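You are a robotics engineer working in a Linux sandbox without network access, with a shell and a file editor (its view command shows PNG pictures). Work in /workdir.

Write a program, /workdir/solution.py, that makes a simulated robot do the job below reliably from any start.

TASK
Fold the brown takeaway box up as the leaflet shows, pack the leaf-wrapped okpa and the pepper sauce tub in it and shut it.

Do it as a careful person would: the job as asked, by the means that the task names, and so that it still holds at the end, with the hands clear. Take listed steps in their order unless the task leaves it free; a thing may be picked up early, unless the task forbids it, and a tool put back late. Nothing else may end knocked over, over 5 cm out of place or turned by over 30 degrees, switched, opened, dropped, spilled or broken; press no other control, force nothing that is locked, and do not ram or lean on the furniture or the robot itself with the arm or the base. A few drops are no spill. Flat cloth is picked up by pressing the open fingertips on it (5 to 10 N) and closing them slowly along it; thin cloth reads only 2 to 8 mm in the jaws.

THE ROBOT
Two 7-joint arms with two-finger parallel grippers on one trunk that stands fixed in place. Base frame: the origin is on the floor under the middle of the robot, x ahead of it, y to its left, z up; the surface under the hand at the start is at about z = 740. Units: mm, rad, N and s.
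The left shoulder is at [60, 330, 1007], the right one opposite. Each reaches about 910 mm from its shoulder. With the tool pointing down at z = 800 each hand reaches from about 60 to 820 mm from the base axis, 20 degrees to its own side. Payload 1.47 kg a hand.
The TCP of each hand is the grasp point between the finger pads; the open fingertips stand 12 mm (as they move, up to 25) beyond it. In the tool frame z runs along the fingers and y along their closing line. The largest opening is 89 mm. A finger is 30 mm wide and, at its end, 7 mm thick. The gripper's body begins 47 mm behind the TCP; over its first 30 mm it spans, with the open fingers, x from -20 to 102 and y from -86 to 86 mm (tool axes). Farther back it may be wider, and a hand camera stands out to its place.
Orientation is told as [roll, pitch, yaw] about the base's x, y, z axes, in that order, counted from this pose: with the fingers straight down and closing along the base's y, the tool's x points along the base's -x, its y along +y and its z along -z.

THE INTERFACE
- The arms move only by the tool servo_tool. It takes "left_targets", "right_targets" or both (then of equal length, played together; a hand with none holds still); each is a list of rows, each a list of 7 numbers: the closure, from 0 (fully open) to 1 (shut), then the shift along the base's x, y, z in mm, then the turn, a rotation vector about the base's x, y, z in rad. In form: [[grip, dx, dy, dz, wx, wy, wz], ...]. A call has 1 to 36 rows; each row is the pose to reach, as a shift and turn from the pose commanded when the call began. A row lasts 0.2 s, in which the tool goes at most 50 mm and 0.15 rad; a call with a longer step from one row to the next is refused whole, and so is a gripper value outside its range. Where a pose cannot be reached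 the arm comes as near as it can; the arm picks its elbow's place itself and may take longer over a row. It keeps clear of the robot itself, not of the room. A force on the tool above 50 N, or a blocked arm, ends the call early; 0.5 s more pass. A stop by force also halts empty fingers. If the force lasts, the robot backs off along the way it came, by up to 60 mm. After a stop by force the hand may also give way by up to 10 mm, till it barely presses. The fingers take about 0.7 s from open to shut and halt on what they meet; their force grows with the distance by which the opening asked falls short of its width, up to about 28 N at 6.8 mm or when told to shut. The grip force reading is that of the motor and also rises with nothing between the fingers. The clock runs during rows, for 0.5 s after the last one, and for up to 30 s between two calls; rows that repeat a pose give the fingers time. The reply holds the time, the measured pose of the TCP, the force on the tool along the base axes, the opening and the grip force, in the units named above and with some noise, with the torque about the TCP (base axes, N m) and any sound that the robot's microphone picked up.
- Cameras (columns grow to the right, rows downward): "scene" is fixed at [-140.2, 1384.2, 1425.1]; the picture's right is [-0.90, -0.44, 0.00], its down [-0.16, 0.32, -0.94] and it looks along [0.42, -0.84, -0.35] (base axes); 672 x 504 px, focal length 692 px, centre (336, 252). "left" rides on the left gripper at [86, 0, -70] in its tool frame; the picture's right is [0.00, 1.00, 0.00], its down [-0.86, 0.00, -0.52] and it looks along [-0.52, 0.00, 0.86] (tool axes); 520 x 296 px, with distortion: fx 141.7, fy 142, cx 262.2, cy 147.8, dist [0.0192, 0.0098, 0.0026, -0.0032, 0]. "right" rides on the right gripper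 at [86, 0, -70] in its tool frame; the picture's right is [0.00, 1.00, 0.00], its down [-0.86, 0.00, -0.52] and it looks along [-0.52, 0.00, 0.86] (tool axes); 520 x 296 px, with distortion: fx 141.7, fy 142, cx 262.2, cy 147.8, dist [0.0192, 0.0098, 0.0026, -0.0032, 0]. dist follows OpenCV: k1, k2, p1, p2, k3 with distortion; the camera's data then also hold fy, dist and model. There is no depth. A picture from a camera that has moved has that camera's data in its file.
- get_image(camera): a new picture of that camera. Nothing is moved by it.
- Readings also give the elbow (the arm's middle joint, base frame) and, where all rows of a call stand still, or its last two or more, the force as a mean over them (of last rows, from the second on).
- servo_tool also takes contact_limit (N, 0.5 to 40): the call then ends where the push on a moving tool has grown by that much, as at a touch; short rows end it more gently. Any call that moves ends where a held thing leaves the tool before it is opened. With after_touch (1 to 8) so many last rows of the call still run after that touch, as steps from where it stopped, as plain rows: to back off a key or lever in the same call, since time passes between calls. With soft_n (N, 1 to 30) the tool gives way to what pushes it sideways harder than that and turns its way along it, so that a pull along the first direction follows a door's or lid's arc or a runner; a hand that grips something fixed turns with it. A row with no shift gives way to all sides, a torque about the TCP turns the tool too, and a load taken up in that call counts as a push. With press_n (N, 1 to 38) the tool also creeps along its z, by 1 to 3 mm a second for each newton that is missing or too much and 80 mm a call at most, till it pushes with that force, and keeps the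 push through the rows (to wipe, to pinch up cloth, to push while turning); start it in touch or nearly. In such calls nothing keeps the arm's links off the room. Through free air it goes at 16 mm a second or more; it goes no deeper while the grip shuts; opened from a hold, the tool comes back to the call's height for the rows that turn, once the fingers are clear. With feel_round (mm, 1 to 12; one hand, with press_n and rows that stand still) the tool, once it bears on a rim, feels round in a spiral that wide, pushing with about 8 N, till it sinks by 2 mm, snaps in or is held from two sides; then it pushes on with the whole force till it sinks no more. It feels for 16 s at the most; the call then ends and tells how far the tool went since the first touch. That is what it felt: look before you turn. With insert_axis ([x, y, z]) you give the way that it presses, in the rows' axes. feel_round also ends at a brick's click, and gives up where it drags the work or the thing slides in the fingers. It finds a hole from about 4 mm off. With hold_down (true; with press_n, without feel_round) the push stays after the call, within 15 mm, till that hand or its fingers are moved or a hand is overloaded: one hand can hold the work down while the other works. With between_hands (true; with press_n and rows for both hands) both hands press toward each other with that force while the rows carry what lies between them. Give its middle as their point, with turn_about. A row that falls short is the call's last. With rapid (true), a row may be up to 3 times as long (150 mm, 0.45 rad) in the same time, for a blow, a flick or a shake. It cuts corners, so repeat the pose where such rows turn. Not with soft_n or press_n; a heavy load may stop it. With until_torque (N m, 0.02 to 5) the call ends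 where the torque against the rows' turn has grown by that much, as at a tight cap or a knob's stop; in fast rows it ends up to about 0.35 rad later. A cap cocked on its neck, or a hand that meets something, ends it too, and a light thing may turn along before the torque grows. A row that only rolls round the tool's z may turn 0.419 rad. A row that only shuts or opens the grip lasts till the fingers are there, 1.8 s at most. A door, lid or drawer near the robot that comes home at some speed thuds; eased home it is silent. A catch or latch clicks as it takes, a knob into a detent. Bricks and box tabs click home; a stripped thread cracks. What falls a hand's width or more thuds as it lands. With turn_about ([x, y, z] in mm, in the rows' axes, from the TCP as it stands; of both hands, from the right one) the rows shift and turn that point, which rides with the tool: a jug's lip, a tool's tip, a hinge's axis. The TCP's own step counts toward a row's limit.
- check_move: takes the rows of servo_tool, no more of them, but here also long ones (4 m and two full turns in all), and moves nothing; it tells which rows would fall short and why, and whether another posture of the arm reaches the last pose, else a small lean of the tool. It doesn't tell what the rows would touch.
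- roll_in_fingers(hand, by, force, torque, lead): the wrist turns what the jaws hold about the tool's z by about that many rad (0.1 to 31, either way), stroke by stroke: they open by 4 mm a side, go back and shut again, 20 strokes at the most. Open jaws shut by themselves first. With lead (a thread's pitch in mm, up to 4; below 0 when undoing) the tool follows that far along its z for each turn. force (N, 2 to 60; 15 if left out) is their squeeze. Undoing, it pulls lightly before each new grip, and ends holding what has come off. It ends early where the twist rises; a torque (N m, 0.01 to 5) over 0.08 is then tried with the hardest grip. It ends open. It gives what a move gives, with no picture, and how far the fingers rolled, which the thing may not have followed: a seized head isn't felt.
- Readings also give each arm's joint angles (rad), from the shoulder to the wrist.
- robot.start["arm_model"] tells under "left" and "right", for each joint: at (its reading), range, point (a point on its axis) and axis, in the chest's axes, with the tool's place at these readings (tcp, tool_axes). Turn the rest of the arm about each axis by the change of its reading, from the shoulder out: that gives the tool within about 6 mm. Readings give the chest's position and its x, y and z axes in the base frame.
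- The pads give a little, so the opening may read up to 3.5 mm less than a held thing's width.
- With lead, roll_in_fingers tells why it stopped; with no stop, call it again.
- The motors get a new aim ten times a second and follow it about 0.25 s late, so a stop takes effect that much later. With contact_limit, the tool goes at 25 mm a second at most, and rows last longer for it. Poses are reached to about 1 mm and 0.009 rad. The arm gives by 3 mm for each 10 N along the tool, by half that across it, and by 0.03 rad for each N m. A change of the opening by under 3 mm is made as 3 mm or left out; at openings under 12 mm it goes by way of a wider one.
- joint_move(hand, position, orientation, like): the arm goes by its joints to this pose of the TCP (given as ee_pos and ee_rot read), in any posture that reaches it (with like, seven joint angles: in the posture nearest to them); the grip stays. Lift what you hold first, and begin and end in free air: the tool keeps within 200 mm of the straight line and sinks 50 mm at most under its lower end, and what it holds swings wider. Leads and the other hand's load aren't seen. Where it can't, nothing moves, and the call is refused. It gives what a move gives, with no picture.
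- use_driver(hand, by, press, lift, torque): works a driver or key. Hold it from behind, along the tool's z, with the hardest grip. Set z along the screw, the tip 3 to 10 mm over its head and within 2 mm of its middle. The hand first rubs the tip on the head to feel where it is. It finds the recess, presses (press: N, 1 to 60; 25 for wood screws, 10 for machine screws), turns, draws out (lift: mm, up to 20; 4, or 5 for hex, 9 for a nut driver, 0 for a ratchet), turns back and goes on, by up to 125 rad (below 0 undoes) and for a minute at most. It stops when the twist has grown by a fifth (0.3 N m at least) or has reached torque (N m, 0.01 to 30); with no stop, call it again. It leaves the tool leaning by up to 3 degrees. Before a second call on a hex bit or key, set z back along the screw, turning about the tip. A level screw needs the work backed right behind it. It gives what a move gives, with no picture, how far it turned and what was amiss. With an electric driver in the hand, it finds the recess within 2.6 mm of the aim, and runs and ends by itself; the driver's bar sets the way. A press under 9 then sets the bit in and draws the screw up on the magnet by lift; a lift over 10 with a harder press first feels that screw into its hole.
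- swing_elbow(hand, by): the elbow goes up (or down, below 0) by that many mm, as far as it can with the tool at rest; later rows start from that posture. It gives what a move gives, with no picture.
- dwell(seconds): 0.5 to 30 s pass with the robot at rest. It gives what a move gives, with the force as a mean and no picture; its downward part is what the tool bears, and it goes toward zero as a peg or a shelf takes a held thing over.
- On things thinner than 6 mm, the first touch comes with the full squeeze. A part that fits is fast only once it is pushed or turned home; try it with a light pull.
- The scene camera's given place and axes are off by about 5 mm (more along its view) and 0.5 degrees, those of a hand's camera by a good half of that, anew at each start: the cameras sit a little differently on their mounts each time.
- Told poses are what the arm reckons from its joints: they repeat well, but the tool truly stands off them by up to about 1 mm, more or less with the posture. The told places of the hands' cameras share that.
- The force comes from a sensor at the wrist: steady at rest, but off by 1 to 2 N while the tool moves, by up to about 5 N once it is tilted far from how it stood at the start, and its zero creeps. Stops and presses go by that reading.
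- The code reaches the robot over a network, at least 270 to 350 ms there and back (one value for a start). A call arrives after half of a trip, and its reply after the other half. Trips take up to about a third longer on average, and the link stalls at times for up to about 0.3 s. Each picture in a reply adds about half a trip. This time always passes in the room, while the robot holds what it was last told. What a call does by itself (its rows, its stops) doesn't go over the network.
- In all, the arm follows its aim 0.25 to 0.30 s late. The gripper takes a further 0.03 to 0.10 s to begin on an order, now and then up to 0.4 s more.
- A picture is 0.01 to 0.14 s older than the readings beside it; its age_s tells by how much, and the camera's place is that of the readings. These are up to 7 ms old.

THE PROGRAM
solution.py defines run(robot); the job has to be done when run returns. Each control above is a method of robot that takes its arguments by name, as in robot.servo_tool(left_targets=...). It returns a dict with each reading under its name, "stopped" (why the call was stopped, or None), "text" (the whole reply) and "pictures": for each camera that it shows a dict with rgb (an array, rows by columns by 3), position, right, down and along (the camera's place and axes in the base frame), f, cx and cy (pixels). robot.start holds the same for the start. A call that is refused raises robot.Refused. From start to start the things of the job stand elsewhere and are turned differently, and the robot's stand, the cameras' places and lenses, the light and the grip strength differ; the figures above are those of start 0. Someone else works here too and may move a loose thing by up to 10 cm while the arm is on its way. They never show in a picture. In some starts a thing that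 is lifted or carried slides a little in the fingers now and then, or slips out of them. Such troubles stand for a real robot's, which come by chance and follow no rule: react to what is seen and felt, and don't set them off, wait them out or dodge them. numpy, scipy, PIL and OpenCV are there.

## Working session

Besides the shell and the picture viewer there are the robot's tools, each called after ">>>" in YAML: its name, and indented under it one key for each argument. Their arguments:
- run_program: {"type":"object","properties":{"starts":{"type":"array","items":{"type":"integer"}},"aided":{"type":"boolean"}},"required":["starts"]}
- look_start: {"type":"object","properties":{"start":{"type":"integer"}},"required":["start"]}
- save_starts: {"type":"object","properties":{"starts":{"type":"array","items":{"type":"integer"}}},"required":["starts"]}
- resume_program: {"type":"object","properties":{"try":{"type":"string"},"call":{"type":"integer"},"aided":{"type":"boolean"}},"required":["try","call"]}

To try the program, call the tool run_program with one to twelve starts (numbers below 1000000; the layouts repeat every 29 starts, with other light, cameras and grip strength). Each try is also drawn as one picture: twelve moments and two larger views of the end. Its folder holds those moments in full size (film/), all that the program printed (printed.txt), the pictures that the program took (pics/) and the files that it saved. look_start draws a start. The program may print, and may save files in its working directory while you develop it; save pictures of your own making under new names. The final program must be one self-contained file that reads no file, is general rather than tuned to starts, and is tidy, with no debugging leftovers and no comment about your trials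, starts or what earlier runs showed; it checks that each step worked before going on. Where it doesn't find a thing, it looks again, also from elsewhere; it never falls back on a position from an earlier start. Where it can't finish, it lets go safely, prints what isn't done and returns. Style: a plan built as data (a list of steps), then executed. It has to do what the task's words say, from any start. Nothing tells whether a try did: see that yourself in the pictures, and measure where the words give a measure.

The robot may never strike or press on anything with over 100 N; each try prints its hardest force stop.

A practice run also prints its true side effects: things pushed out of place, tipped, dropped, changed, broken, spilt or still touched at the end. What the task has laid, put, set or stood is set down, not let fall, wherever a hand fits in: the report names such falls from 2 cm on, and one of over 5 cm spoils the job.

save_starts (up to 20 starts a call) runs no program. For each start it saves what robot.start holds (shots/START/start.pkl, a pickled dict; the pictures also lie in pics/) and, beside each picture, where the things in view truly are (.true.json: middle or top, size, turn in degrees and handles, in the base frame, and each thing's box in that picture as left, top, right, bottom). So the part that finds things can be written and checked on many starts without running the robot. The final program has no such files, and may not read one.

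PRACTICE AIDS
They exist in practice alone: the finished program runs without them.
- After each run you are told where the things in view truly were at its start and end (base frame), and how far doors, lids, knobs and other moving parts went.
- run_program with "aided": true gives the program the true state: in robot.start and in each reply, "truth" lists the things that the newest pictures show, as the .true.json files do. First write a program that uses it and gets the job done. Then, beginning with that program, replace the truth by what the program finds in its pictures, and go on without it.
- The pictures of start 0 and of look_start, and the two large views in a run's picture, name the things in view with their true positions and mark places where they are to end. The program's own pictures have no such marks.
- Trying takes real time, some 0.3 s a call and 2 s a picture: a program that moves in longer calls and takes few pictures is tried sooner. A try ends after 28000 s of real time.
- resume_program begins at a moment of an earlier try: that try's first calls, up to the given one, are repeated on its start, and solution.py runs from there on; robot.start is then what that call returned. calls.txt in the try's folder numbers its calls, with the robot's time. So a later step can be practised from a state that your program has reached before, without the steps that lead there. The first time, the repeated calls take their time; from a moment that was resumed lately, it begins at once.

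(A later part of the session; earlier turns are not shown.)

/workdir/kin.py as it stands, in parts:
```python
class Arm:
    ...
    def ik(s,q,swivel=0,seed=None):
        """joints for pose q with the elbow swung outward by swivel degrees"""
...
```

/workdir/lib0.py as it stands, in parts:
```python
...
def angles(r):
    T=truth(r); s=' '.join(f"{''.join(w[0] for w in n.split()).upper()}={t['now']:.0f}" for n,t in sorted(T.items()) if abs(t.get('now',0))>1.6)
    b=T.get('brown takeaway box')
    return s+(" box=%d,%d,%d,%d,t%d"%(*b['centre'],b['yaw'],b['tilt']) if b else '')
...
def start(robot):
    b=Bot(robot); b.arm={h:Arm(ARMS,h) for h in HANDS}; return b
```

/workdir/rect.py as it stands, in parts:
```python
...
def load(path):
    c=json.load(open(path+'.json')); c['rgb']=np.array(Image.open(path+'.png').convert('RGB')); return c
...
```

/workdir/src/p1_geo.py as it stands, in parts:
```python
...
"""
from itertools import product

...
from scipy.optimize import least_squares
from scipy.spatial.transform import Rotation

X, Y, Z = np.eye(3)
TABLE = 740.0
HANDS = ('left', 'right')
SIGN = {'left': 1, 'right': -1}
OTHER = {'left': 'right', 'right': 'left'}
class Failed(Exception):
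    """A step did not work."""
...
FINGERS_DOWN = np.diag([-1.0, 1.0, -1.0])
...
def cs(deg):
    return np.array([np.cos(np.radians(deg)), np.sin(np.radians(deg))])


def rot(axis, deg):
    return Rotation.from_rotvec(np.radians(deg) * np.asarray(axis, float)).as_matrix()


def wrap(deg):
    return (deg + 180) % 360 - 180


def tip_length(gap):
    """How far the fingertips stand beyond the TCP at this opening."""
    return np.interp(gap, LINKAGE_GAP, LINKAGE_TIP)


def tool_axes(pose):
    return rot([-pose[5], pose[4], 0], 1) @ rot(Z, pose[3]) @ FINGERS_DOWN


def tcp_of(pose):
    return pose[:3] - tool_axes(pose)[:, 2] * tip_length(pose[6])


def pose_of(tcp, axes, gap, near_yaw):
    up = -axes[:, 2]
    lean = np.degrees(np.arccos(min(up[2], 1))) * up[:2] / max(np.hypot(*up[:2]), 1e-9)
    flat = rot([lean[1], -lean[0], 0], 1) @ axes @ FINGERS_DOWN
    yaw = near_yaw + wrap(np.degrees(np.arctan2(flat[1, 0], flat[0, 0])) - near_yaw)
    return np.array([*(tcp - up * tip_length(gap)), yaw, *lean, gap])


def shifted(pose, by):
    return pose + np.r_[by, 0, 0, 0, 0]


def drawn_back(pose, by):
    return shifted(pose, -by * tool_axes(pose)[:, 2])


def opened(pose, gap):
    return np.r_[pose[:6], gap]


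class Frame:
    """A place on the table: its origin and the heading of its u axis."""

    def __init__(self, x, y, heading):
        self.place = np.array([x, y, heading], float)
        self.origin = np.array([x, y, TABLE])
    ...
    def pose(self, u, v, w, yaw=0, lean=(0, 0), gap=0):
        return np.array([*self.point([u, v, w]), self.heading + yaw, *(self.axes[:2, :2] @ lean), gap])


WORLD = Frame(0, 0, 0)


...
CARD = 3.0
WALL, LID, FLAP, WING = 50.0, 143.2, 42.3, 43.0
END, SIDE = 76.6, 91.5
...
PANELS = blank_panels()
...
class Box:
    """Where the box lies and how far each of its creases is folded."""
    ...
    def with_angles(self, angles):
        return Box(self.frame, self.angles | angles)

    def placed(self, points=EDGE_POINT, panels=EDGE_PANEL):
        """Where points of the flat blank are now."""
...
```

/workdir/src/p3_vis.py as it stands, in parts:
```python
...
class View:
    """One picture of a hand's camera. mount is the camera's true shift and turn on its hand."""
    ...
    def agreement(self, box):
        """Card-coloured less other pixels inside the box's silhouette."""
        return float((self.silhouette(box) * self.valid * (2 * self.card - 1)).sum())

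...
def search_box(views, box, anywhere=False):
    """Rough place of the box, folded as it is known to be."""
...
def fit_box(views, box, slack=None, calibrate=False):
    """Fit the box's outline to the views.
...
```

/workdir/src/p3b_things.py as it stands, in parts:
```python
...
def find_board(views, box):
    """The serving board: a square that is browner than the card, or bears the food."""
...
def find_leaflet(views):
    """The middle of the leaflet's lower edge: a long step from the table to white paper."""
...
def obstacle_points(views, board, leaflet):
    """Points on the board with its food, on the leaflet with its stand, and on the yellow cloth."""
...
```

```bash
cd /workdir; sed -i 's/^from scipy.spatial.transform import Rotation/from scipy.spatial import cKDTree\nfrom scipy.spatial.transform import Rotation/' src/p1_geo.py
cat > src/p2_arm.py <<'EOF'
# ---------------------------------------------------------------- the arms
SWIVEL = {'left': 30, 'right': 10}      # how far each elbow is swung outward
HAND_LENGTH, REACH, RIGHT_WALL = 247.0, (215.0, 680.0), -480.0
PARKED = {'left': WORLD.pose(300, 420, 290, 180), 'right': WORLD.pose(300, -190, 290, -90)}


def hand_balls(gap):
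    """Balls [x, y, z, radius] that cover a hand, in its tool frame."""
    tip, half = tip_length(gap), gap / 2
    balls = [(0, 0, -205, 48), (0, 0, -165, 42), (0, 0, -70, 28), (94, 0, -78, 21), (68, 0, -98, 11), (48, 0, -112, 11)]
    for s in (-1, 1):
        balls += [(0, s * 12, -125, 37), (0, s * 24, -97, 33), (0, s * 38, -70, 25), (0, s * (half + 61) / 2, -68, 20),
                  (0, s * (half + 26), tip - 61, 17), (0, s * (half + 9), tip - 38, 16)]
        balls += [(x, s * (half + 5), tip - z, 8) for x in (-8, 8) for z in (8, 20)]
    return np.array(balls, float)


def gap_between(first, second):
    distances = np.linalg.norm(first[:, None, :3] - second[:, :3], axis=2)
    return (distances - first[:, 3:] - second[:, 3]).min()


def gap_to(tree, balls):
    return (tree.query(balls[:, :3])[0] - balls[:, 3]).min()


class Arm:
    """Kinematics and rough shape of one arm."""

    def __init__(self, start, hand):
        model, chest = start['arm_model'][hand], np.array(start['chest position'])
        self.sign, self.swivel = SIGN[hand], SWIVEL[hand]
        self.at, (self.low, self.high) = np.array(model['at']), np.array(model['range']).T
        self.points, self.axes = np.array(model['point']) + chest, np.array(model['axis'], float)
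        self.axes /= np.linalg.norm(self.axes, axis=1, keepdims=True)
        self.tcp, self.tool = np.array(model['tcp']) + chest, np.array(model['tool_axes']).T
        self.shoulder = self.points[0]

    def chain(self, joints):
        """The TCP, the tool's axes, and each joint's point and axis."""
        turn, shift, points, axes = np.eye(3), np.zeros(3), [], []
        steps = Rotation.from_rotvec(self.axes * (joints - self.at)[:, None]).as_matrix()
        for point, axis, step in zip(self.points, self.axes, steps):
            points.append(turn @ point + shift)
            axes.append(turn @ axis)
            turn, shift = turn @ step, shift + turn @ (point - step @ point)
        return turn @ self.tcp + shift, turn @ self.tool, np.array(points), np.array(axes)

    def wrist_from_shoulder(self, pose):
        return tcp_of(pose) - HAND_LENGTH * tool_axes(pose)[:, 2] - self.shoulder

    def solve(self, pose):
        """Joint angles for the pose with the elbow up and a little outward, or None."""
        goal, goal_axes, wrist = tcp_of(pose), tool_axes(pose), self.wrist_from_shoulder(pose)
        bearing = np.degrees(np.arctan2(wrist[1], wrist[0]))
        across = rot(wrist / np.linalg.norm(wrist), -self.sign * self.swivel) @ np.r_[cs(bearing + 90), 0] / 200
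        base, roll = -self.sign * np.radians(bearing), self.sign * np.radians(wrap(pose[3] - bearing - 180))
        for first, *others in ((0, 0.5, 0, 1.7), (-0.8, 0.5, 0.8, 2), (0.8, -0.5, -0.8, 2.2), (1.5, -0.5, -1.5, 2.2)):
            joints = np.array([base + first, *others, 0, 1.3, roll])
            for _ in range(30):
                tcp, tool, points, axes = self.chain(joints)
                error = np.r_[(goal - tcp) / 200, Rotation.from_matrix(goal_axes @ tool.T).as_rotvec(),
                              (self.shoulder - points[3]) @ across]
                if np.abs(error).max() < 2e-3:
                    joints[::2] = (joints[::2] + np.pi) % (2 * np.pi) - np.pi
                    if self.spare_turn(joints) > 0.08 and abs(joints[2]) < 1.9 and points[3, 2] > self.shoulder[2]:
                        return joints
                    break
                jacobian = np.vstack([np.cross(axes, tcp - points).T / 200, axes.T,
                                      np.cross(axes, points[3] - points) @ across * (np.arange(7) < 3)])
                change = jacobian.T @ np.linalg.solve(jacobian @ jacobian.T + 1e-3 * np.eye(7), error)
                joints += change * min(1, 0.4 / np.abs(change).max())
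        return None

    def spare_turn(self, joints):
        return min((joints - self.low).min(), (self.high - joints).min())

    def spare_reach(self, pose):
        distance = np.linalg.norm(self.wrist_from_shoulder(pose))
        return min(distance - REACH[0], REACH[1] - distance)

    def balls(self, joints, gap):
        tcp, tool, points, _ = self.chain(joints)
        balls = hand_balls(gap)
        balls[:, :3] = tcp + balls[:, :3] @ tool.T
        links = ((points[4], tcp - HAND_LENGTH * tool[:, 2], 55, 2), (points[3], points[4], 58, 8),
                 (self.shoulder, points[3], 68, 6), (self.shoulder - 267 * Z, self.shoulder, 68, 5))
        return np.vstack([balls] + [np.c_[np.linspace(a, b, n), np.full(n, radius)] for a, b, radius, n in links])


class Rig:
    """Both arms, moved by poses."""

    def __init__(self, robot):
        self.robot, self.reading, self.heard = robot, robot.start, ''
        self.arms = {hand: Arm(robot.start, hand) for hand in HANDS}
        self.aims = {hand: self.pose(hand) for hand in HANDS}
        self.holding = set()

    def pose(self, hand):
        axes = Rotation.from_euler('xyz', self.reading[f'{hand}_ee_rot']).as_matrix() @ FINGERS_DOWN
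        return pose_of(np.array(self.reading[f'{hand}_ee_pos']), axes, self.reading[f'{hand}_finger_gap'])

    def force(self, hand):
        return np.array(self.reading[f'{hand}_ft_force'])

    def joints(self, hand):
        return np.array(self.reading[f'{hand}_joint angles'])

    def balls(self, hand):
        return self.arms[hand].balls(self.joints(hand), self.reading[f'{hand}_finger_gap'])

    def call(self, control, **arguments):
        try:
            self.reading = getattr(self.robot, control)(**arguments)
        except self.robot.Refused as refusal:
            raise Failed(f'{control} was refused: {refusal}') from None
        self.heard += ''.join(line for line in self.reading['text'].splitlines() if line.startswith('heard'))
        return self.reading['stopped'] or ''

    def dwell(self, seconds):
        self.call('dwell', seconds=seconds)

    def settle(self, hand):
        """Take the hand's measured pose as the one commanded."""
        pose, gap = self.pose(hand), self.aims[hand][6]
        self.aims[hand] = opened(drawn_back(pose, tip_length(pose[6]) - tip_length(gap)), gap)

    def rows(self, paths, step, turn):
        """The paths of one or both hands, cut into the same number of short rows."""
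        rows = {hand: [self.aims[hand]] for hand in paths}
        for k in range(max(map(len, paths.values()))):
            changes = {hand: path[min(k, len(path) - 1)] - rows[hand][-1] for hand, path in paths.items()}
            for change in changes.values():
                change[3] = wrap(change[3])
            count = max(max(1, np.linalg.norm(c[:3]) / step, np.linalg.norm(c[3:6]) / turn) for c in changes.values())
            for hand, change in changes.items():
                rows[hand] += list(np.linspace(rows[hand][-1], rows[hand][-1] + change, int(np.ceil(count)) + 1)[1:])
        return {hand: path[1:] for hand, path in rows.items()}

    def go(self, paths, step=40, turn=7, wait=0, **options):
        """Move hands through poses. Gives True where a contact_limit ended the move."""
        rows = self.rows({hand: np.atleast_2d(path) for hand, path in paths.items()}, step, turn)
        rows = {hand: path + path[-1:] * wait for hand, path in rows.items()}
        while any(rows.values()):
            targets = {}
            for hand, path in rows.items():
                tcp, axes = tcp_of(self.aims[hand]), tool_axes(self.aims[hand])
                targets[f'{hand}_targets'] = [
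                    np.r_[np.clip(1 - pose[6] / OPEN, 0, 1), tcp_of(pose) - tcp,
                          Rotation.from_matrix(tool_axes(pose) @ axes.T).as_rotvec()].tolist() for pose in path[:36]]
            stop = self.call('servo_tool', **targets, **options)
            played = int(stop.split('row ')[1].split()[0]) if 'held thing' in stop else 36
            for hand, path in rows.items():
                self.aims[hand], rows[hand] = path[:played][-1], path[played:]
                if stop or 'press_n' in options:
                    self.settle(hand)
            if 'held thing' in stop:
                if any(rows.values()):
                    rows = self.rows(rows, step + 1, turn + 0.5)
            elif stop and 'contact_limit' in options:
                return True
            elif stop or 'out of reach' in self.reading['text']:
                raise Failed(stop or 'a pose is out of reach')
        return False

    def grip(self, hand, *gaps):
        self.go({hand: [opened(self.aims[hand], gap) for gap in gaps]}, wait=4)

    def hold_down(self, hand, pose, force):
        """Press the shut fingertips on the card at this pose and leave them pressing."""
        pressing = dict(press_n=force, hold_down=True, insert_axis=[0, 0, -1])
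        self.go({hand: [shifted(pose, 15 * Z), shifted(pose, 2 * Z)]}, wait=2)
        unloaded = self.force(hand)
        self.holding.add(hand)
        self.go({hand: self.aims[hand]}, wait=10, **pressing)
        drag = (self.force(hand) - unloaded) * [1, 1, 0]
        self.go({hand: shifted(self.aims[hand], drag / 3)}, step=2, wait=4, **pressing)
        if (self.force(hand) - unloaded)[2] < force / 2:
            raise Failed(f'the {hand} hand does not press')

    def withdraw(self, hand, height=130):
        """Draw the hand back along its fingers, and then up to this height over the table."""
        clear = drawn_back(self.aims[hand], 45)
        self.go({hand: [clear, shifted(clear, max(0, TABLE + height - clear[2]) * Z)]}, wait=2)
        self.holding.discard(hand)
        self.settle(hand)

    def swing(self, hand, goal, splits=2):
        """Move the arm by its joints; a swing that is refused is made in halves."""
        tcp, axes = self.arms[hand].chain(goal)[:2]
        orientation = Rotation.from_matrix(axes @ FINGERS_DOWN).as_euler('xyz')
        try:
            stop = self.call('joint_move', hand=hand, position=tcp.tolist(), orientation=orientation.tolist(),
                             like=goal.tolist())
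        except Failed:
            if not splits:
                raise
            self.swing(hand, (self.joints(hand) + goal) / 2, splits - 1)
            self.swing(hand, goal, splits - 1)
            return
        self.settle(hand)
        if stop:
            raise Failed(stop)


EOF
python3 - <<'EOF'
import re
s=open('/workdir/src/p1_geo.py').read()
s=s.replace("def pose_of(tcp, axes, gap, near_yaw):","def pose_of(tcp, axes, gap):")
s=s.replace("    yaw = near_yaw + wrap(np.degrees(np.arctan2(flat[1, 0], flat[0, 0])) - near_yaw)\n    return np.array([*(tcp - up * tip_length(gap)), yaw, *lean, gap])","    return np.array([*(tcp - up * tip_length(gap)), np.degrees(np.arctan2(flat[1, 0], flat[0, 0])), *lean, gap])")
s=s.replace("TABLE = 740.0\n","TABLE, OPEN = 740.0, 89.0\n")
open('/workdir/src/p1_geo.py','w').write(s)
EOF
cat > t2.py <<'EOF'
import pickle,time
exec(''.join(open(f'src/{n}.py').read() for n in ('p1_geo','p2_arm')))
old={}; exec(open('lib0.py').read()+open('kin.py').read(),old)
d=pickle.load(open('shots/20/start.pkl','rb')); rng=np.random.default_rng(0)
for h in HANDS:
    a=Arm(d,h); b=old['Arm'](d,h); n=[0,0,0,0]; t=0
    for k in range(150):
        q=WORLD.pose(rng.uniform(300,600),rng.uniform(0,330),rng.uniform(0,150),rng.uniform(-180,180),rng.uniform(-25,25,2))
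        t0=time.time(); j=a.solve(q); t+=time.time()-t0; jo=b.ik(q,SWIVEL[h])
        if j is not None and jo is not None: n[int(np.abs(j-jo).max()>0.05)]+=1
        elif j is not None: n[2]+=1
        elif jo is not None: n[3]+=1
    print(h,n,t/150, a.solve(PARKED[h]).round(2), a.chain(a.solve(PARKED[h]))[2][3].round())
EOF
python3 t2.py
```

```text
left [125, 18, 0, 3] 0.0015376027425130208 [ 0.34 -0.89 -0.44  2.41 -0.33  1.57  0.05] [-119.  416. 1228.]
right [115, 0, 0, 1] 0.004885252316792806 [ 0.8  -0.71 -0.19  2.39 -0.12  1.46 -0.9 ] [ -40. -446. 1262.]
```

```bash
cd /workdir; python3 - <<'EOF'
s=open('src/p2_arm.py').read()
s=s.replace("""SWIVEL = {'left': 30, 'right': 10}      # how far each elbow is swung outward
HAND_LENGTH, REACH, RIGHT_WALL = 247.0, (215.0, 680.0), -480.0
PARKED = {'left': WORLD.pose(300, 420, 290, 180), 'right': WORLD.pose(300, -190, 290, -90)}
""","""SWIVELS = {'left': (30,), 'right': (10, -10, -25)}      # how far the elbows may be swung outward
HAND_LENGTH, REACH, ELBOW_LIMIT = 247.0, (215.0, 690.0), -400.0
PARKED = {'left': WORLD.pose(360, 450, 280, 180), 'right': WORLD.pose(390, -220, 280, -90)}
""")
s=s.replace("self.sign, self.swivel = SIGN[hand], SWIVEL[hand]","self.sign, self.swivels = SIGN[hand], SWIVELS[hand]")
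s=s.replace('''    def solve(self, pose):
        """Joint angles for the pose with the elbow up and a little outward, or None."""
        goal''','''    def solve(self, pose):
        """Joint angles for the pose with the elbow up and off the wall on the right, or None."""
        for swivel in self.swivels if self.spare_reach(pose) > -15 else ():
            joints = self.solve_swung(pose, swivel)
            if joints is None or self.chain(joints)[2][3, 1] > ELBOW_LIMIT:
                return joints
        return None

    def solve_swung(self, pose, swivel):
        goal''')
s=s.replace("-self.sign * self.swivel)","-self.sign * swivel)")
open('src/p2_arm.py','w').write(s)
s=open('src/p1_geo.py').read()
s=s.replace("from itertools import product","from collections import namedtuple\nfrom itertools import pairwise, product")
s=s.replace('''def opened(pose, gap):
    return np.r_[pose[:6], gap]
''','''def opened(pose, gap):
    return np.r_[pose[:6], gap]


def resting_on(pose, w):
    """The pose at the height where the lowest corner of the fingertips lies w over the table."""
    axes = tool_axes(pose)
    return shifted(pose, (TABLE + w + abs(axes[2, 0]) * 15 + abs(axes[2, 1]) * (pose[6] / 2 + 2) - pose[2]) * Z)
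''')
s=s.replace('''        return np.array([*self.point([u, v, w]), self.heading + yaw, *(self.axes[:2, :2] @ lean), gap])
''','''        return np.array([*self.point([u, v, w]), self.heading + yaw, *(self.axes[:2, :2] @ lean), gap])

    def change_to(self, other):
        return np.r_[other.place[:2] - self.place[:2], wrap(other.heading - self.heading)]
''')
open('src/p1_geo.py','w').write(s)
EOF
cat > src/p4_job.py <<'EOF'
# ---------------------------------------------------------------- the workplace
ROOMY = 15.0                            # clearance beyond which one way is as good as another


class Job:
    """The robot, and what it knows of the box and of the things round it."""

    def __init__(self, robot):
        self.rig = Rig(robot)
        self.mounts = {hand: np.zeros(6) for hand in HANDS}
        self.box = self.board = None
        self.room = cKDTree([[2000, 0, 0]])
        self.packed = {}

    # ---- moving through free air

    def clearance(self, poses, floor=-np.inf):
        """The least spare reach and room of hands at these pairs of poses; it stops at floor."""
        least = ROOMY
        for pair in poses:
            shapes = []
            for hand, pose in pair.items():
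                arm = self.rig.arms[hand]
                joints = arm.solve(pose)
                if joints is None:
                    return -np.inf
                shapes.append(arm.balls(joints, pose[6]))
                least = min(least, arm.spare_reach(pose), 70 * arm.spare_turn(joints), gap_to(self.room, shapes[-1]))
            if len(shapes) == 2:
                least = min(least, gap_between(*shapes))
            if least <= floor:
                break
        return least

    def is_free(self, hand, stops):
        """Whether the arm can swing through these joint angles."""
        other, opening = self.rig.balls(OTHER[hand]), self.rig.aims[hand][6]
        card = cKDTree(self.box.placed()) if self.box else self.room
        gaps = []
        for first, second in pairwise([self.rig.joints(hand), *stops]):
            for joints in np.linspace(first, second, int(np.abs(second - first).max() / 0.1) + 2):
                balls = self.rig.arms[hand].balls(joints, opening)
                gaps.append([gap_between(balls, other), gap_to(self.room, balls), gap_to(card, balls),
                             (balls[:-5, 2] - balls[:-5, 3]).min() - TABLE])
        return (np.min(gaps, axis=0) > 0.6 * np.min([gaps[0], gaps[-1], [40] * 4], axis=0) - 1).all()

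    def travel(self, hand, pose):
        arm, now = self.rig.arms[hand], self.rig.pose(hand)
        self.make_room(hand, [pose])
        high = [shifted(end, max(0, TABLE + 250 - end[2]) * Z) for end in (now, pose)]
        for attempt in range(2):
            for vias in ([], high[:1], high[1:], high, [high[0], PARKED[hand], high[1]]):
                stops = [arm.solve(stop) for stop in (*vias, pose)]
                if all(stop is not None for stop in stops) and self.is_free(hand, stops):
                    for stop in stops:
                        self.rig.swing(hand, stop)
                    if abs(self.rig.aims[hand][6] - pose[6]) > 3:
                        self.rig.go({hand: pose}, wait=3)
                    return
            if attempt == 0 and OTHER[hand] not in self.rig.holding and pose is not PARKED[hand]:
                self.park(OTHER[hand])
        raise Failed(f'there is no free way for the {hand} arm')

    def park(self, hand):
        if np.linalg.norm(self.rig.aims[hand][:3] - PARKED[hand][:3]) > 30:
            self.travel(hand, PARKED[hand])

    def make_room(self, hand, poses):
        """Park the other arm if it is idle and near to where this one is going."""
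        other, arm = OTHER[hand], self.rig.arms[hand]
        if other in self.rig.holding or poses[0] is PARKED[hand]:
            return
        for pose in poses:
            joints = arm.solve(pose)
            if joints is not None and gap_between(arm.balls(joints, pose[6]), self.rig.balls(other)) < ROOMY:
                self.park(other)

    def let_go(self):
        """Open whatever pinches the box and take both hands off it."""
        for hand in sorted(HANDS, key=lambda hand: hand in self.rig.holding):
            self.rig.settle(hand)
            if self.rig.reading[f'{hand}_finger_force'] > 3 and self.rig.pose(hand)[6] > 1.5:
                self.rig.grip(hand, min(OPEN, self.rig.pose(hand)[6] + 14))
            if hand in self.rig.holding or self.rig.aims[hand][2] < TABLE + 150:
                self.rig.withdraw(hand, 170)

    # ---- looking

    def view(self, hand):
        picture = self.rig.robot.get_image(camera=hand)['pictures'][hand]
        return View(picture, hand, self.mounts[hand], self.rig.balls(OTHER[hand]))

    def fit(self, views, unknown=()):
        """Measure the box's place, and the unknown creases whatever their angle, in these views."""
        box = self.box
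        for attempt in range(3):
            for name in unknown:
                box = max((box.with_angles({name: angle}) for angle in range(0, 125, 5)),
                          key=lambda trial: sum(view.agreement(trial) for view in views))
            slack = {name: 8 if name in unknown else 2 for name, angle in box.angles.items() if angle}
            box, shares, doubt = fit_box(views, box, slack)
            if np.mean(shares) > 0.75 and doubt['place'] < 1.5:
                self.box = box
                return
            box = search_box(views, box if attempt == 0 else self.box, anywhere=attempt > 0)
        raise Failed('the box is not where it should be')

    def look(self, *hands):
        self.fit([self.view(hand) for hand in hands])

    def outlook(self, hand, yaw, u=0, w=170):
        """A pose from which the hand's camera looks down on the box, or as near to it as it gets."""
        for nearer in range(0, 300, 25):
            pose = self.box.frame.pose(*np.array([u, 0]) + 15 * cs(yaw), w, yaw, gap=OPEN)
            way = (self.rig.arms[hand].shoulder - pose[:3]) * [1, 1, 0]
            pose = shifted(pose, nearer * way / np.linalg.norm(way))
            if self.clearance([{hand: pose}]) >= ROOMY:
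                return pose
        return None

    def views_from(self, hand, yaws, count, u=0, w=170):
        poses = [pose for pose in (self.outlook(hand, yaw, u, w) for yaw in yaws) if pose is not None]
        if not poses:
            raise Failed(f'the {hand} camera cannot get over the box')
        views = []
        for pose in poses[:count]:
            if gap_between(np.array([[*pose[:3], 120]]), self.rig.balls(OTHER[hand])) < 0:
                self.park(OTHER[hand])
            self.travel(hand, pose)
            views.append(self.view(hand))
        return views

    def inspect(self, unknown=(), u=0):
        self.fit(self.views_from('left', (180, 0, 90, -90), 1, u), unknown)

    def overview(self):
        """Pictures of the table from high up, with the cameras turned two ways."""
        views = []
        for hand, x, y, yaws in (('left', 400, 400, (100, 20)), ('right', 400, -170, (-90, 0))):
            for yaw in yaws:
                self.travel(hand, WORLD.pose(x, y, 280, yaw, gap=OPEN))
                views.append(self.view(hand))
        return views

    def survey(self):
        """Find the blank and the things round it, and learn how the cameras sit on the hands."""
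        views = self.overview()
        self.box = fit_box(views, search_box(views, Box(WORLD), anywhere=True))[0]
        self.board, leaflet = find_board(views, self.box), find_leaflet(views)
        if self.board is None or leaflet is None:
            raise Failed('the board or the leaflet is not to be seen')
        self.room = cKDTree(obstacle_points(views, self.board, leaflet))
        for hand in ('right', 'left'):
            views = self.views_from(hand, SIGN[hand] * np.array([0, 90, 180, 270, 45, 135]), 3, 20, 130)
            self.box, shares, _ = fit_box(views, search_box(views[-1:], self.box), calibrate=True)
            if min(shares) < 0.75:
                self.mounts[hand][:] = 0
                raise Failed('the blank does not lie still')


EOF
cat > src/p5_fold.py <<'EOF'
# ---------------------------------------------------------------- ways to work on the box
# Each class is one way of doing a step. poses(frame) gives the pairs of poses that have to be
# free for it with the box at that place, and run(job) does it.

class Pinch:
    """A hand that pinches a side wall."""

    def __init__(self, hand, side, yaw):
        self.hand, self.side, self.yaw, self.s = hand, side, yaw, SIGN[side]

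    def pose(self, frame, height=16, gap=0, slope=87, u=0, pitch=0):
        out, up = cs(slope) * height
        return frame.pose(u, self.s * (SIDE + out), CARD / 2 + up, self.yaw, (pitch, self.s * (90 - slope)), gap)

    def take(self, job, u=0, pitch=0):
        rig, hand = job.rig, self.hand
        job.travel(hand, drawn_back(self.pose(job.box.frame, gap=44, u=u, pitch=pitch), 110))
        job.look(hand)
        slope = min(job.box.angles[f'{self.side} side'] + 4, 87)
        astride = self.pose(job.box.frame, gap=44, slope=slope, u=u, pitch=pitch)
        rig.go({hand: [drawn_back(astride, 55), astride]}, step=20, wait=1)
        rig.holding.add(hand)
        rig.go({hand: [self.pose(job.box.frame, gap=gap, u=u, pitch=pitch) for gap in (30, 20, 10, 0)]}, wait=4)
        if not 1 < rig.pose(hand)[6] < 9:
            raise Failed('the side wall is not in the fingers')

    def release(self, job):
        job.rig.grip(self.hand, 24)
        job.rig.withdraw(self.hand)


def slide_box(job, goal):
    """Take the box by a side wall and slide it to the goal, round whatever is in the way."""
    start = job.box.frame
    change = start.change_to(goal)
    paths = []
    for via in product((0, -60, 60), (0, 60, 120, -60), (0, -0.5, 0.5)):
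        middle = start.place + change / 2 + np.multiply(via, [1, 1, change[2]])
        places = np.r_[np.linspace(start.place, middle, 6), np.linspace(middle, start.place + change, 6)[1:]]
        paths.append([Frame(*place) for place in places])
    pinches = [Pinch(hand, side, yaw) for hand, side, yaw in product(HANDS, HANDS, (180, 0))
               if job.box.angles[f'{side} side'] > 60]

    def clearance(choice, floor):
        path, pinch = choice
        gaps = [job.room.query(Box(frame, job.box.angles).placed())[0].min() for frame in path]
        least = min(ROOMY, min(gaps) + max(0, ROOMY - min(gaps[0], gaps[-1])))
        if least <= floor:
            return least
        return min(least, job.clearance([{pinch.hand: pinch.pose(frame, gap=44)} for frame in path], floor))

    path, pinch = best_of(product(paths, pinches), clearance)
    job.make_room(pinch.hand, [pinch.pose(frame) for frame in path])
    pinch.take(job)
    path[0] = job.box.frame
    job.rig.go({pinch.hand: [pinch.pose(frame, 17.5) for frame in path]}, step=15, turn=4, wait=2)
    job.box = Box(goal, job.box.angles)
    pinch.release(job)
    job.look(pinch.hand)


def best_of(choices, clearance):
    """The first choice with plenty of room, or else the one with most."""
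    best, most = None, -ROOMY
    for choice in choices:
        room = clearance(choice, most)
        if room > most:
            best, most = choice, room
        if most >= ROOMY:
            break
    if best is None:
        raise Failed('there is no room to work')
    return best


class EdgeWork:
    """One hand lifts a flat flap by its edge while the other holds the box down."""

    def __init__(self, hand, yaw, crease, outward, length, hold):
        self.hand, self.holder, self.yaw, self.length, self.hold = hand, OTHER[hand], yaw, length, hold
        self.crease, self.outward = np.array(crease, float), np.array(outward, float)

    def holding(self, frame, w=CARD):
        u, v, yaw, lean = self.hold
        return resting_on(frame.pose(u, v, 0, yaw, lean), w)

    def pad(self, frame, out, w, lean=5, gap=44):
        """The pose with the outer pad's lower edge this far out from the crease, and this high."""
        back, up = gap / 2 * cs(lean)
        return frame.pose(*self.crease + self.outward * (out - back), w + up, self.yaw, self.outward * lean, gap)

    def hover(self, frame):
        return self.pad(frame, self.length + 6, 100)

    def take_hold(self, job):
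        job.travel(self.hand, self.hover(job.box.frame))
        job.travel(self.holder, self.holding(job.box.frame, 110))
        job.look(self.hand, self.holder)
        job.rig.hold_down(self.holder, self.holding(job.box.frame), 30)
        job.look(self.hand)

    def touch_table(self, job):
        """Bring the pad down beside the flap's edge. Gives the height at which it grazes the table."""
        rig, frame, out = job.rig, job.box.frame, self.length + 6
        rig.go({self.hand: [self.pad(frame, out, 25), self.pad(frame, out, 5)]}, wait=2)
        unloaded, w = rig.force(self.hand), 0.5
        while w > -3.5:
            rig.go({self.hand: self.pad(frame, out, w)}, step=2, wait=2)
            if (rig.force(self.hand) - unloaded)[2] > 1.3:
                break
            w -= 0.8
        return w, unloaded

    def catch(self, job, push, angles):
        """Press the pad against the edge and raise it by friction. Gives whether it came along."""
        rig, frame = job.rig, job.box.frame
        outward = frame.axes @ np.r_[self.outward, 0]
        w, unloaded = self.touch_table(job)
        rows = [self.pad(frame, 6 + self.length * cs(angle)[0], w + (self.length - 3) * cs(angle)[1])
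                for angle in [0] * 12 + list(angles)]
        rig.go({self.hand: rows}, wait=1, press_n=push, insert_axis=(-outward).tolist())
        return (rig.force(self.hand) - unloaded) @ outward > 2.5

    def back_off(self, job):
        job.rig.go({self.hand: shifted(job.rig.aims[self.hand], job.box.frame.axes @ np.r_[self.outward * 24, 0])},
                   step=10, wait=3)
        job.rig.settle(self.hand)


class FoldFlap(EdgeWork):
    """Lift a flap, fold it well beyond upright and let it spring back."""

    def __init__(self, name, hand, yaw, hold):
        crease, outward = PANELS[name][1:3]
        super().__init__(hand, yaw, crease, outward, WALL, hold)
        self.name, self.overfold = name, 152

    def behind(self, frame, angle):
        """The pose with the pad on the flap's outer face."""
        out, up = (self.length - 10) * cs(angle) + CARD / 2 * cs(angle - 90)
        return self.pad(frame, out, CARD / 2 + up, np.interp(angle, [70, 120], [5, 28]))

    def poses(self, frame):
        mine = (self.behind(frame, self.overfold), self.pad(frame, self.length + 16, 0), self.hover(frame))
        return [{self.hand: pose, self.holder: self.holding(frame)} for pose in mine] + [
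            {self.hand: self.hover(frame), self.holder: self.holding(frame, 110)}]

    def run(self, job):
        rig, hand = job.rig, self.hand
        self.take_hold(job)
        frame, angle = job.box.frame, job.box.angles[self.name]
        if angle < 30:
            self.catch(job, 11, (8, 16, 24, 32))
            self.back_off(job)
            rig.go({hand: self.pad(frame, self.length + 8, 12)})
            self.catch(job, 7, (4, 10, 18, 26, 34, 42, 50))
            self.back_off(job)
            rig.go({hand: [self.pad(frame, self.length + 8, 4)] + [self.behind(frame, a) for a in (15, 30, 45)]}, step=10)
        else:
            rig.go({hand: [self.pad(frame, self.length + 6, 30), self.behind(frame, min(angle - 20, 60))]}, step=15)
        rig.go({hand: [self.behind(frame, a) for a in np.linspace(60, self.overfold, 12)]})
        rig.dwell(9)
        rig.go({hand: [self.behind(frame, a) for a in np.linspace(self.overfold, self.overfold / 2, 6)]})
        rig.withdraw(hand)
        rig.withdraw(self.holder)
        job.box = job.box.with_angles({self.name.replace('side', f'{end} ear'): -12 for end in ('front', 'back')})
        job.inspect([self.name])


def side_folds(job):
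    """The ways to raise a side wall that is still down."""
    for swap, lean, turned, holder_yaw, side in product((False, True), (22, 10), (180, 0), (180, 0, 90, -90), HANDS):
        if job.box.angles[f'{side} side'] < 75:
            s = SIGN[side]
            yield FoldFlap(f'{side} side', OTHER[side] if swap else side, turned, (0, -38 * s, holder_yaw, (0, -s * lean)))


class FoldEars:
    """Push both ears of a side wall round while the other hand pinches the opposite wall."""

    def __init__(self, side):
        self.hand, self.s = side, SIGN[side]
        self.pinch = Pinch(OTHER[side], OTHER[side], 180)
        self.ears = {f'{side} front ear': -1, f'{side} back ear': 1}

    def behind(self, frame, end, angle, height=22, off=0):
        """The pose with a corner of the shut fingers on the ear's outer face."""
        out, up = cs(82)
        upward, inward, outward = np.array([0, self.s * out, up]), np.array([0, -self.s * up, out]), end * X
        along, across = 40 * cs(angle) + (CARD / 2 + off) * cs(angle - 90)
        corner = np.array([end * 73.2, self.s * SIDE, CARD / 2]) + height * upward + along * outward + across * inward
        return frame.pose(*corner + 15 * outward + np.interp(angle, [90, 91], [-12, 12]) * inward, 180, (0, self.s * 8))

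    def poses(self, frame):
        return [{self.hand: self.behind(frame, end, angle, height, off), self.pinch.hand: self.pinch.pose(frame)}
                for end in (1, -1) for angle, height, off in ((0, 22, 14), (0, 90, 14), (95, 22, 0))]

    def run(self, job):
        rig, hand = job.rig, self.hand
        flat = {name: end for name, end in self.ears.items() if job.box.angles[name] < 65}
        job.travel(hand, self.behind(job.box.frame, next(iter(flat.values()), -1), 0, 110, 14))
        self.pinch.take(job)
        job.look(hand)
        frame = job.box.frame
        for end in flat.values():
            rig.go({hand: [self.behind(frame, end, 0, height, 14) for height in (80, 22)]})
            rig.go({hand: [self.behind(frame, end, a) for a in (*range(0, 91, 10), *np.linspace(91, 160, 8))]}, step=8)
            rig.dwell(8)
            rig.go({hand: [self.behind(frame, end, a) for a in (140, 120, 100)] + [self.behind(frame, end, 100, 80)]})
        rig.withdraw(hand)
        self.pinch.release(job)
        job.box = job.box.with_angles(dict.fromkeys(flat, 87) | {f'{hand} side': 74, f'{OTHER[hand]} side': 87})
        job.inspect(flat)


class RollFront(EdgeWork):
    """Raise the front wall, roll its inner half over the ears and press the tabs into their slots."""

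    def __init__(self):
        super().__init__('right', -90, (-END, 0), (-1, 0), 105.4, (35, 0, 90, (22, 0)))

    def inner_pad(self, frame, u, w, lean, gap):
        back, down = gap / 2 * cs(lean)
        return frame.pose(u - back, 0, w - down, self.yaw, (-lean, 0), gap)

    def finger_back(self, frame, out, w, lean=25, gap=0):
        return self.inner_pad(frame, *np.array([-END - out, w]) - 7 * cs(lean), lean, gap)

    def rolling(self, frame, angle, lean):
        """The jaws astride the upright wall, with the inner wall turned down by this angle."""
        u, w = np.array([-68.8, 51.4]) + 34 * cs(-angle) + CARD / 2 * cs(90 - angle)
        return self.inner_pad(frame, u, w, lean, (u + 79) / cs(lean)[0])

    def palm(self, frame, w, gap, lean=53):
        return frame.pose(-78.6 + gap / 2, 5, w, self.yaw, (0, -lean), gap)

    def poses(self, frame):
        mine = (self.finger_back(frame, 125, 9), self.rolling(frame, 15, 14), self.rolling(frame, 75, 1),
                self.palm(frame, 20, 14), self.hover(frame))
        return [{self.hand: pose, self.holder: self.holding(frame)} for pose in mine]

    def run(self, job):
        rig, hand = job.rig, self.hand
        self.take_hold(job)
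        frame = job.box.frame
        self.catch(job, 11, (3, 6, 9))
        kink = [self.pad(frame, 44 + 54 * cs(angle)[0], 50 * cs(angle)[1]) for angle in range(25, 66, 5)]
        rig.go({hand: kink}, step=3)
        rig.go({hand: [self.pad(frame, 95, 45), self.pad(frame, 115, 45), self.hover(frame)]}, wait=2)
        rig.settle(hand)
        job.box = job.box.with_angles({'wall top': 8})
        job.fit([job.view(hand)], ['inner wall'])
        frame = job.box.frame
        rig.go({hand: [self.finger_back(frame, 125, w) for w in (70, 9)]}, wait=2)
        rig.go({hand: [self.finger_back(frame, *point) for point in (
            (96, 9), (91, 22), (82, 38), (65, 58), (44, 73), (21, 80, 20), (0, 83, 15, 20), (-14, 82, 15, 40),
            (-27, 77, 15, 47), (-38, 66, 18, 47))]}, step=5)
        for turn in ((0, 20), (15, 14), (30, 8), (45, 5), (60, 3), (75, 1)):
            rig.go({hand: self.rolling(frame, *turn)}, step=4, wait=2)
        rig.go({hand: self.palm(frame, 22, 13, 0)}, step=4, wait=4)
        rig.go({hand: [self.palm(frame, 26, 13, 25), self.palm(frame, 33, 13)]}, step=3, turn=4, wait=2)
        rig.heard = ''
        for gap in (9, 0, 15, 0, 15, 0, 15):
            rig.go({hand: opened(rig.aims[hand], gap)}, wait=10, press_n=36, hold_down=True, insert_axis=[0, 0, -1])
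            if rig.heard.count('click') >= 2:
                break
        rig.go({hand: self.palm(frame, 40, 18)}, step=4, wait=3)
        rig.withdraw(hand)
        rig.withdraw(self.holder)
        job.box = job.box.with_angles({'front wall': 89, 'wall top': 87, 'inner wall': 93, 'left side': 89, 'right side': 89})
        job.inspect()


EOF
cat > src/p7_plan.py <<'EOF'
# ---------------------------------------------------------------- the plan
Step = namedtuple('Step', 'title ways station done')


def folded(low, *names):
    return lambda job: all(job.box.angles[name] > low for name in names)


PLAN = [
    Step('raise the first side', side_folds, None,
         lambda job: max(job.box.angles['left side'], job.box.angles['right side']) > 75),
    Step('raise the second side', side_folds, (420, 220, 10), folded(75, 'left side', 'right side')),
    Step('turn the right ears in', lambda job: [FoldEars('right')], (420, 220, 10),
         folded(65, 'right front ear', 'right back ear')),
    Step('turn the left ears in', lambda job: [FoldEars('left')], (420, 220, 10),
         folded(65, 'left front ear', 'left back ear')),
    Step('raise the front wall and lock it', lambda job: [RollFront()], (490, 210, 10), folded(80, 'wall top')),
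]


def stations(job, station):
    """Places for the box, the best first: where it lies if that is near the station, then round the station."""
    if station is None:
        return [job.box.frame]
    offsets = sorted(product(range(-60, 101, 20), range(-80, 121, 20), range(-30, 31, 10)),
                     key=lambda offset: np.linalg.norm(np.multiply(offset, [1, 1, 2.5])))
    frames = [Frame(*np.add(station, offset)) for offset in offsets]
    near = np.linalg.norm(job.box.frame.change_to(frames[0]) * [1, 1, 2.5]) < 60
    return [job.box.frame] * int(near) + frames


def do(job, step):
    ways = list(step.ways(job))

    def clearance(choice, floor):
        frame, way = choice
        least = ROOMY if frame is job.box.frame else job.room.query(Box(frame, job.box.angles).placed())[0].min() - 5
        return min(least, job.clearance(way.poses(frame), floor)) if least > floor else least

    frame, way = best_of(product(stations(job, step.station), ways), clearance)
    for _ in range(3):
        if np.linalg.norm(job.box.frame.change_to(frame) * [1, 1, 2.5]) < 12:
            break
        slide_box(job, frame)
    way.run(job)


def run(robot):
    job = Job(robot)
    job.survey()
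    for step in PLAN:
        do(job, step)
        if not step.done(job):
            print('not done', step.title)
            return
EOF
```

```text
(no output)
```

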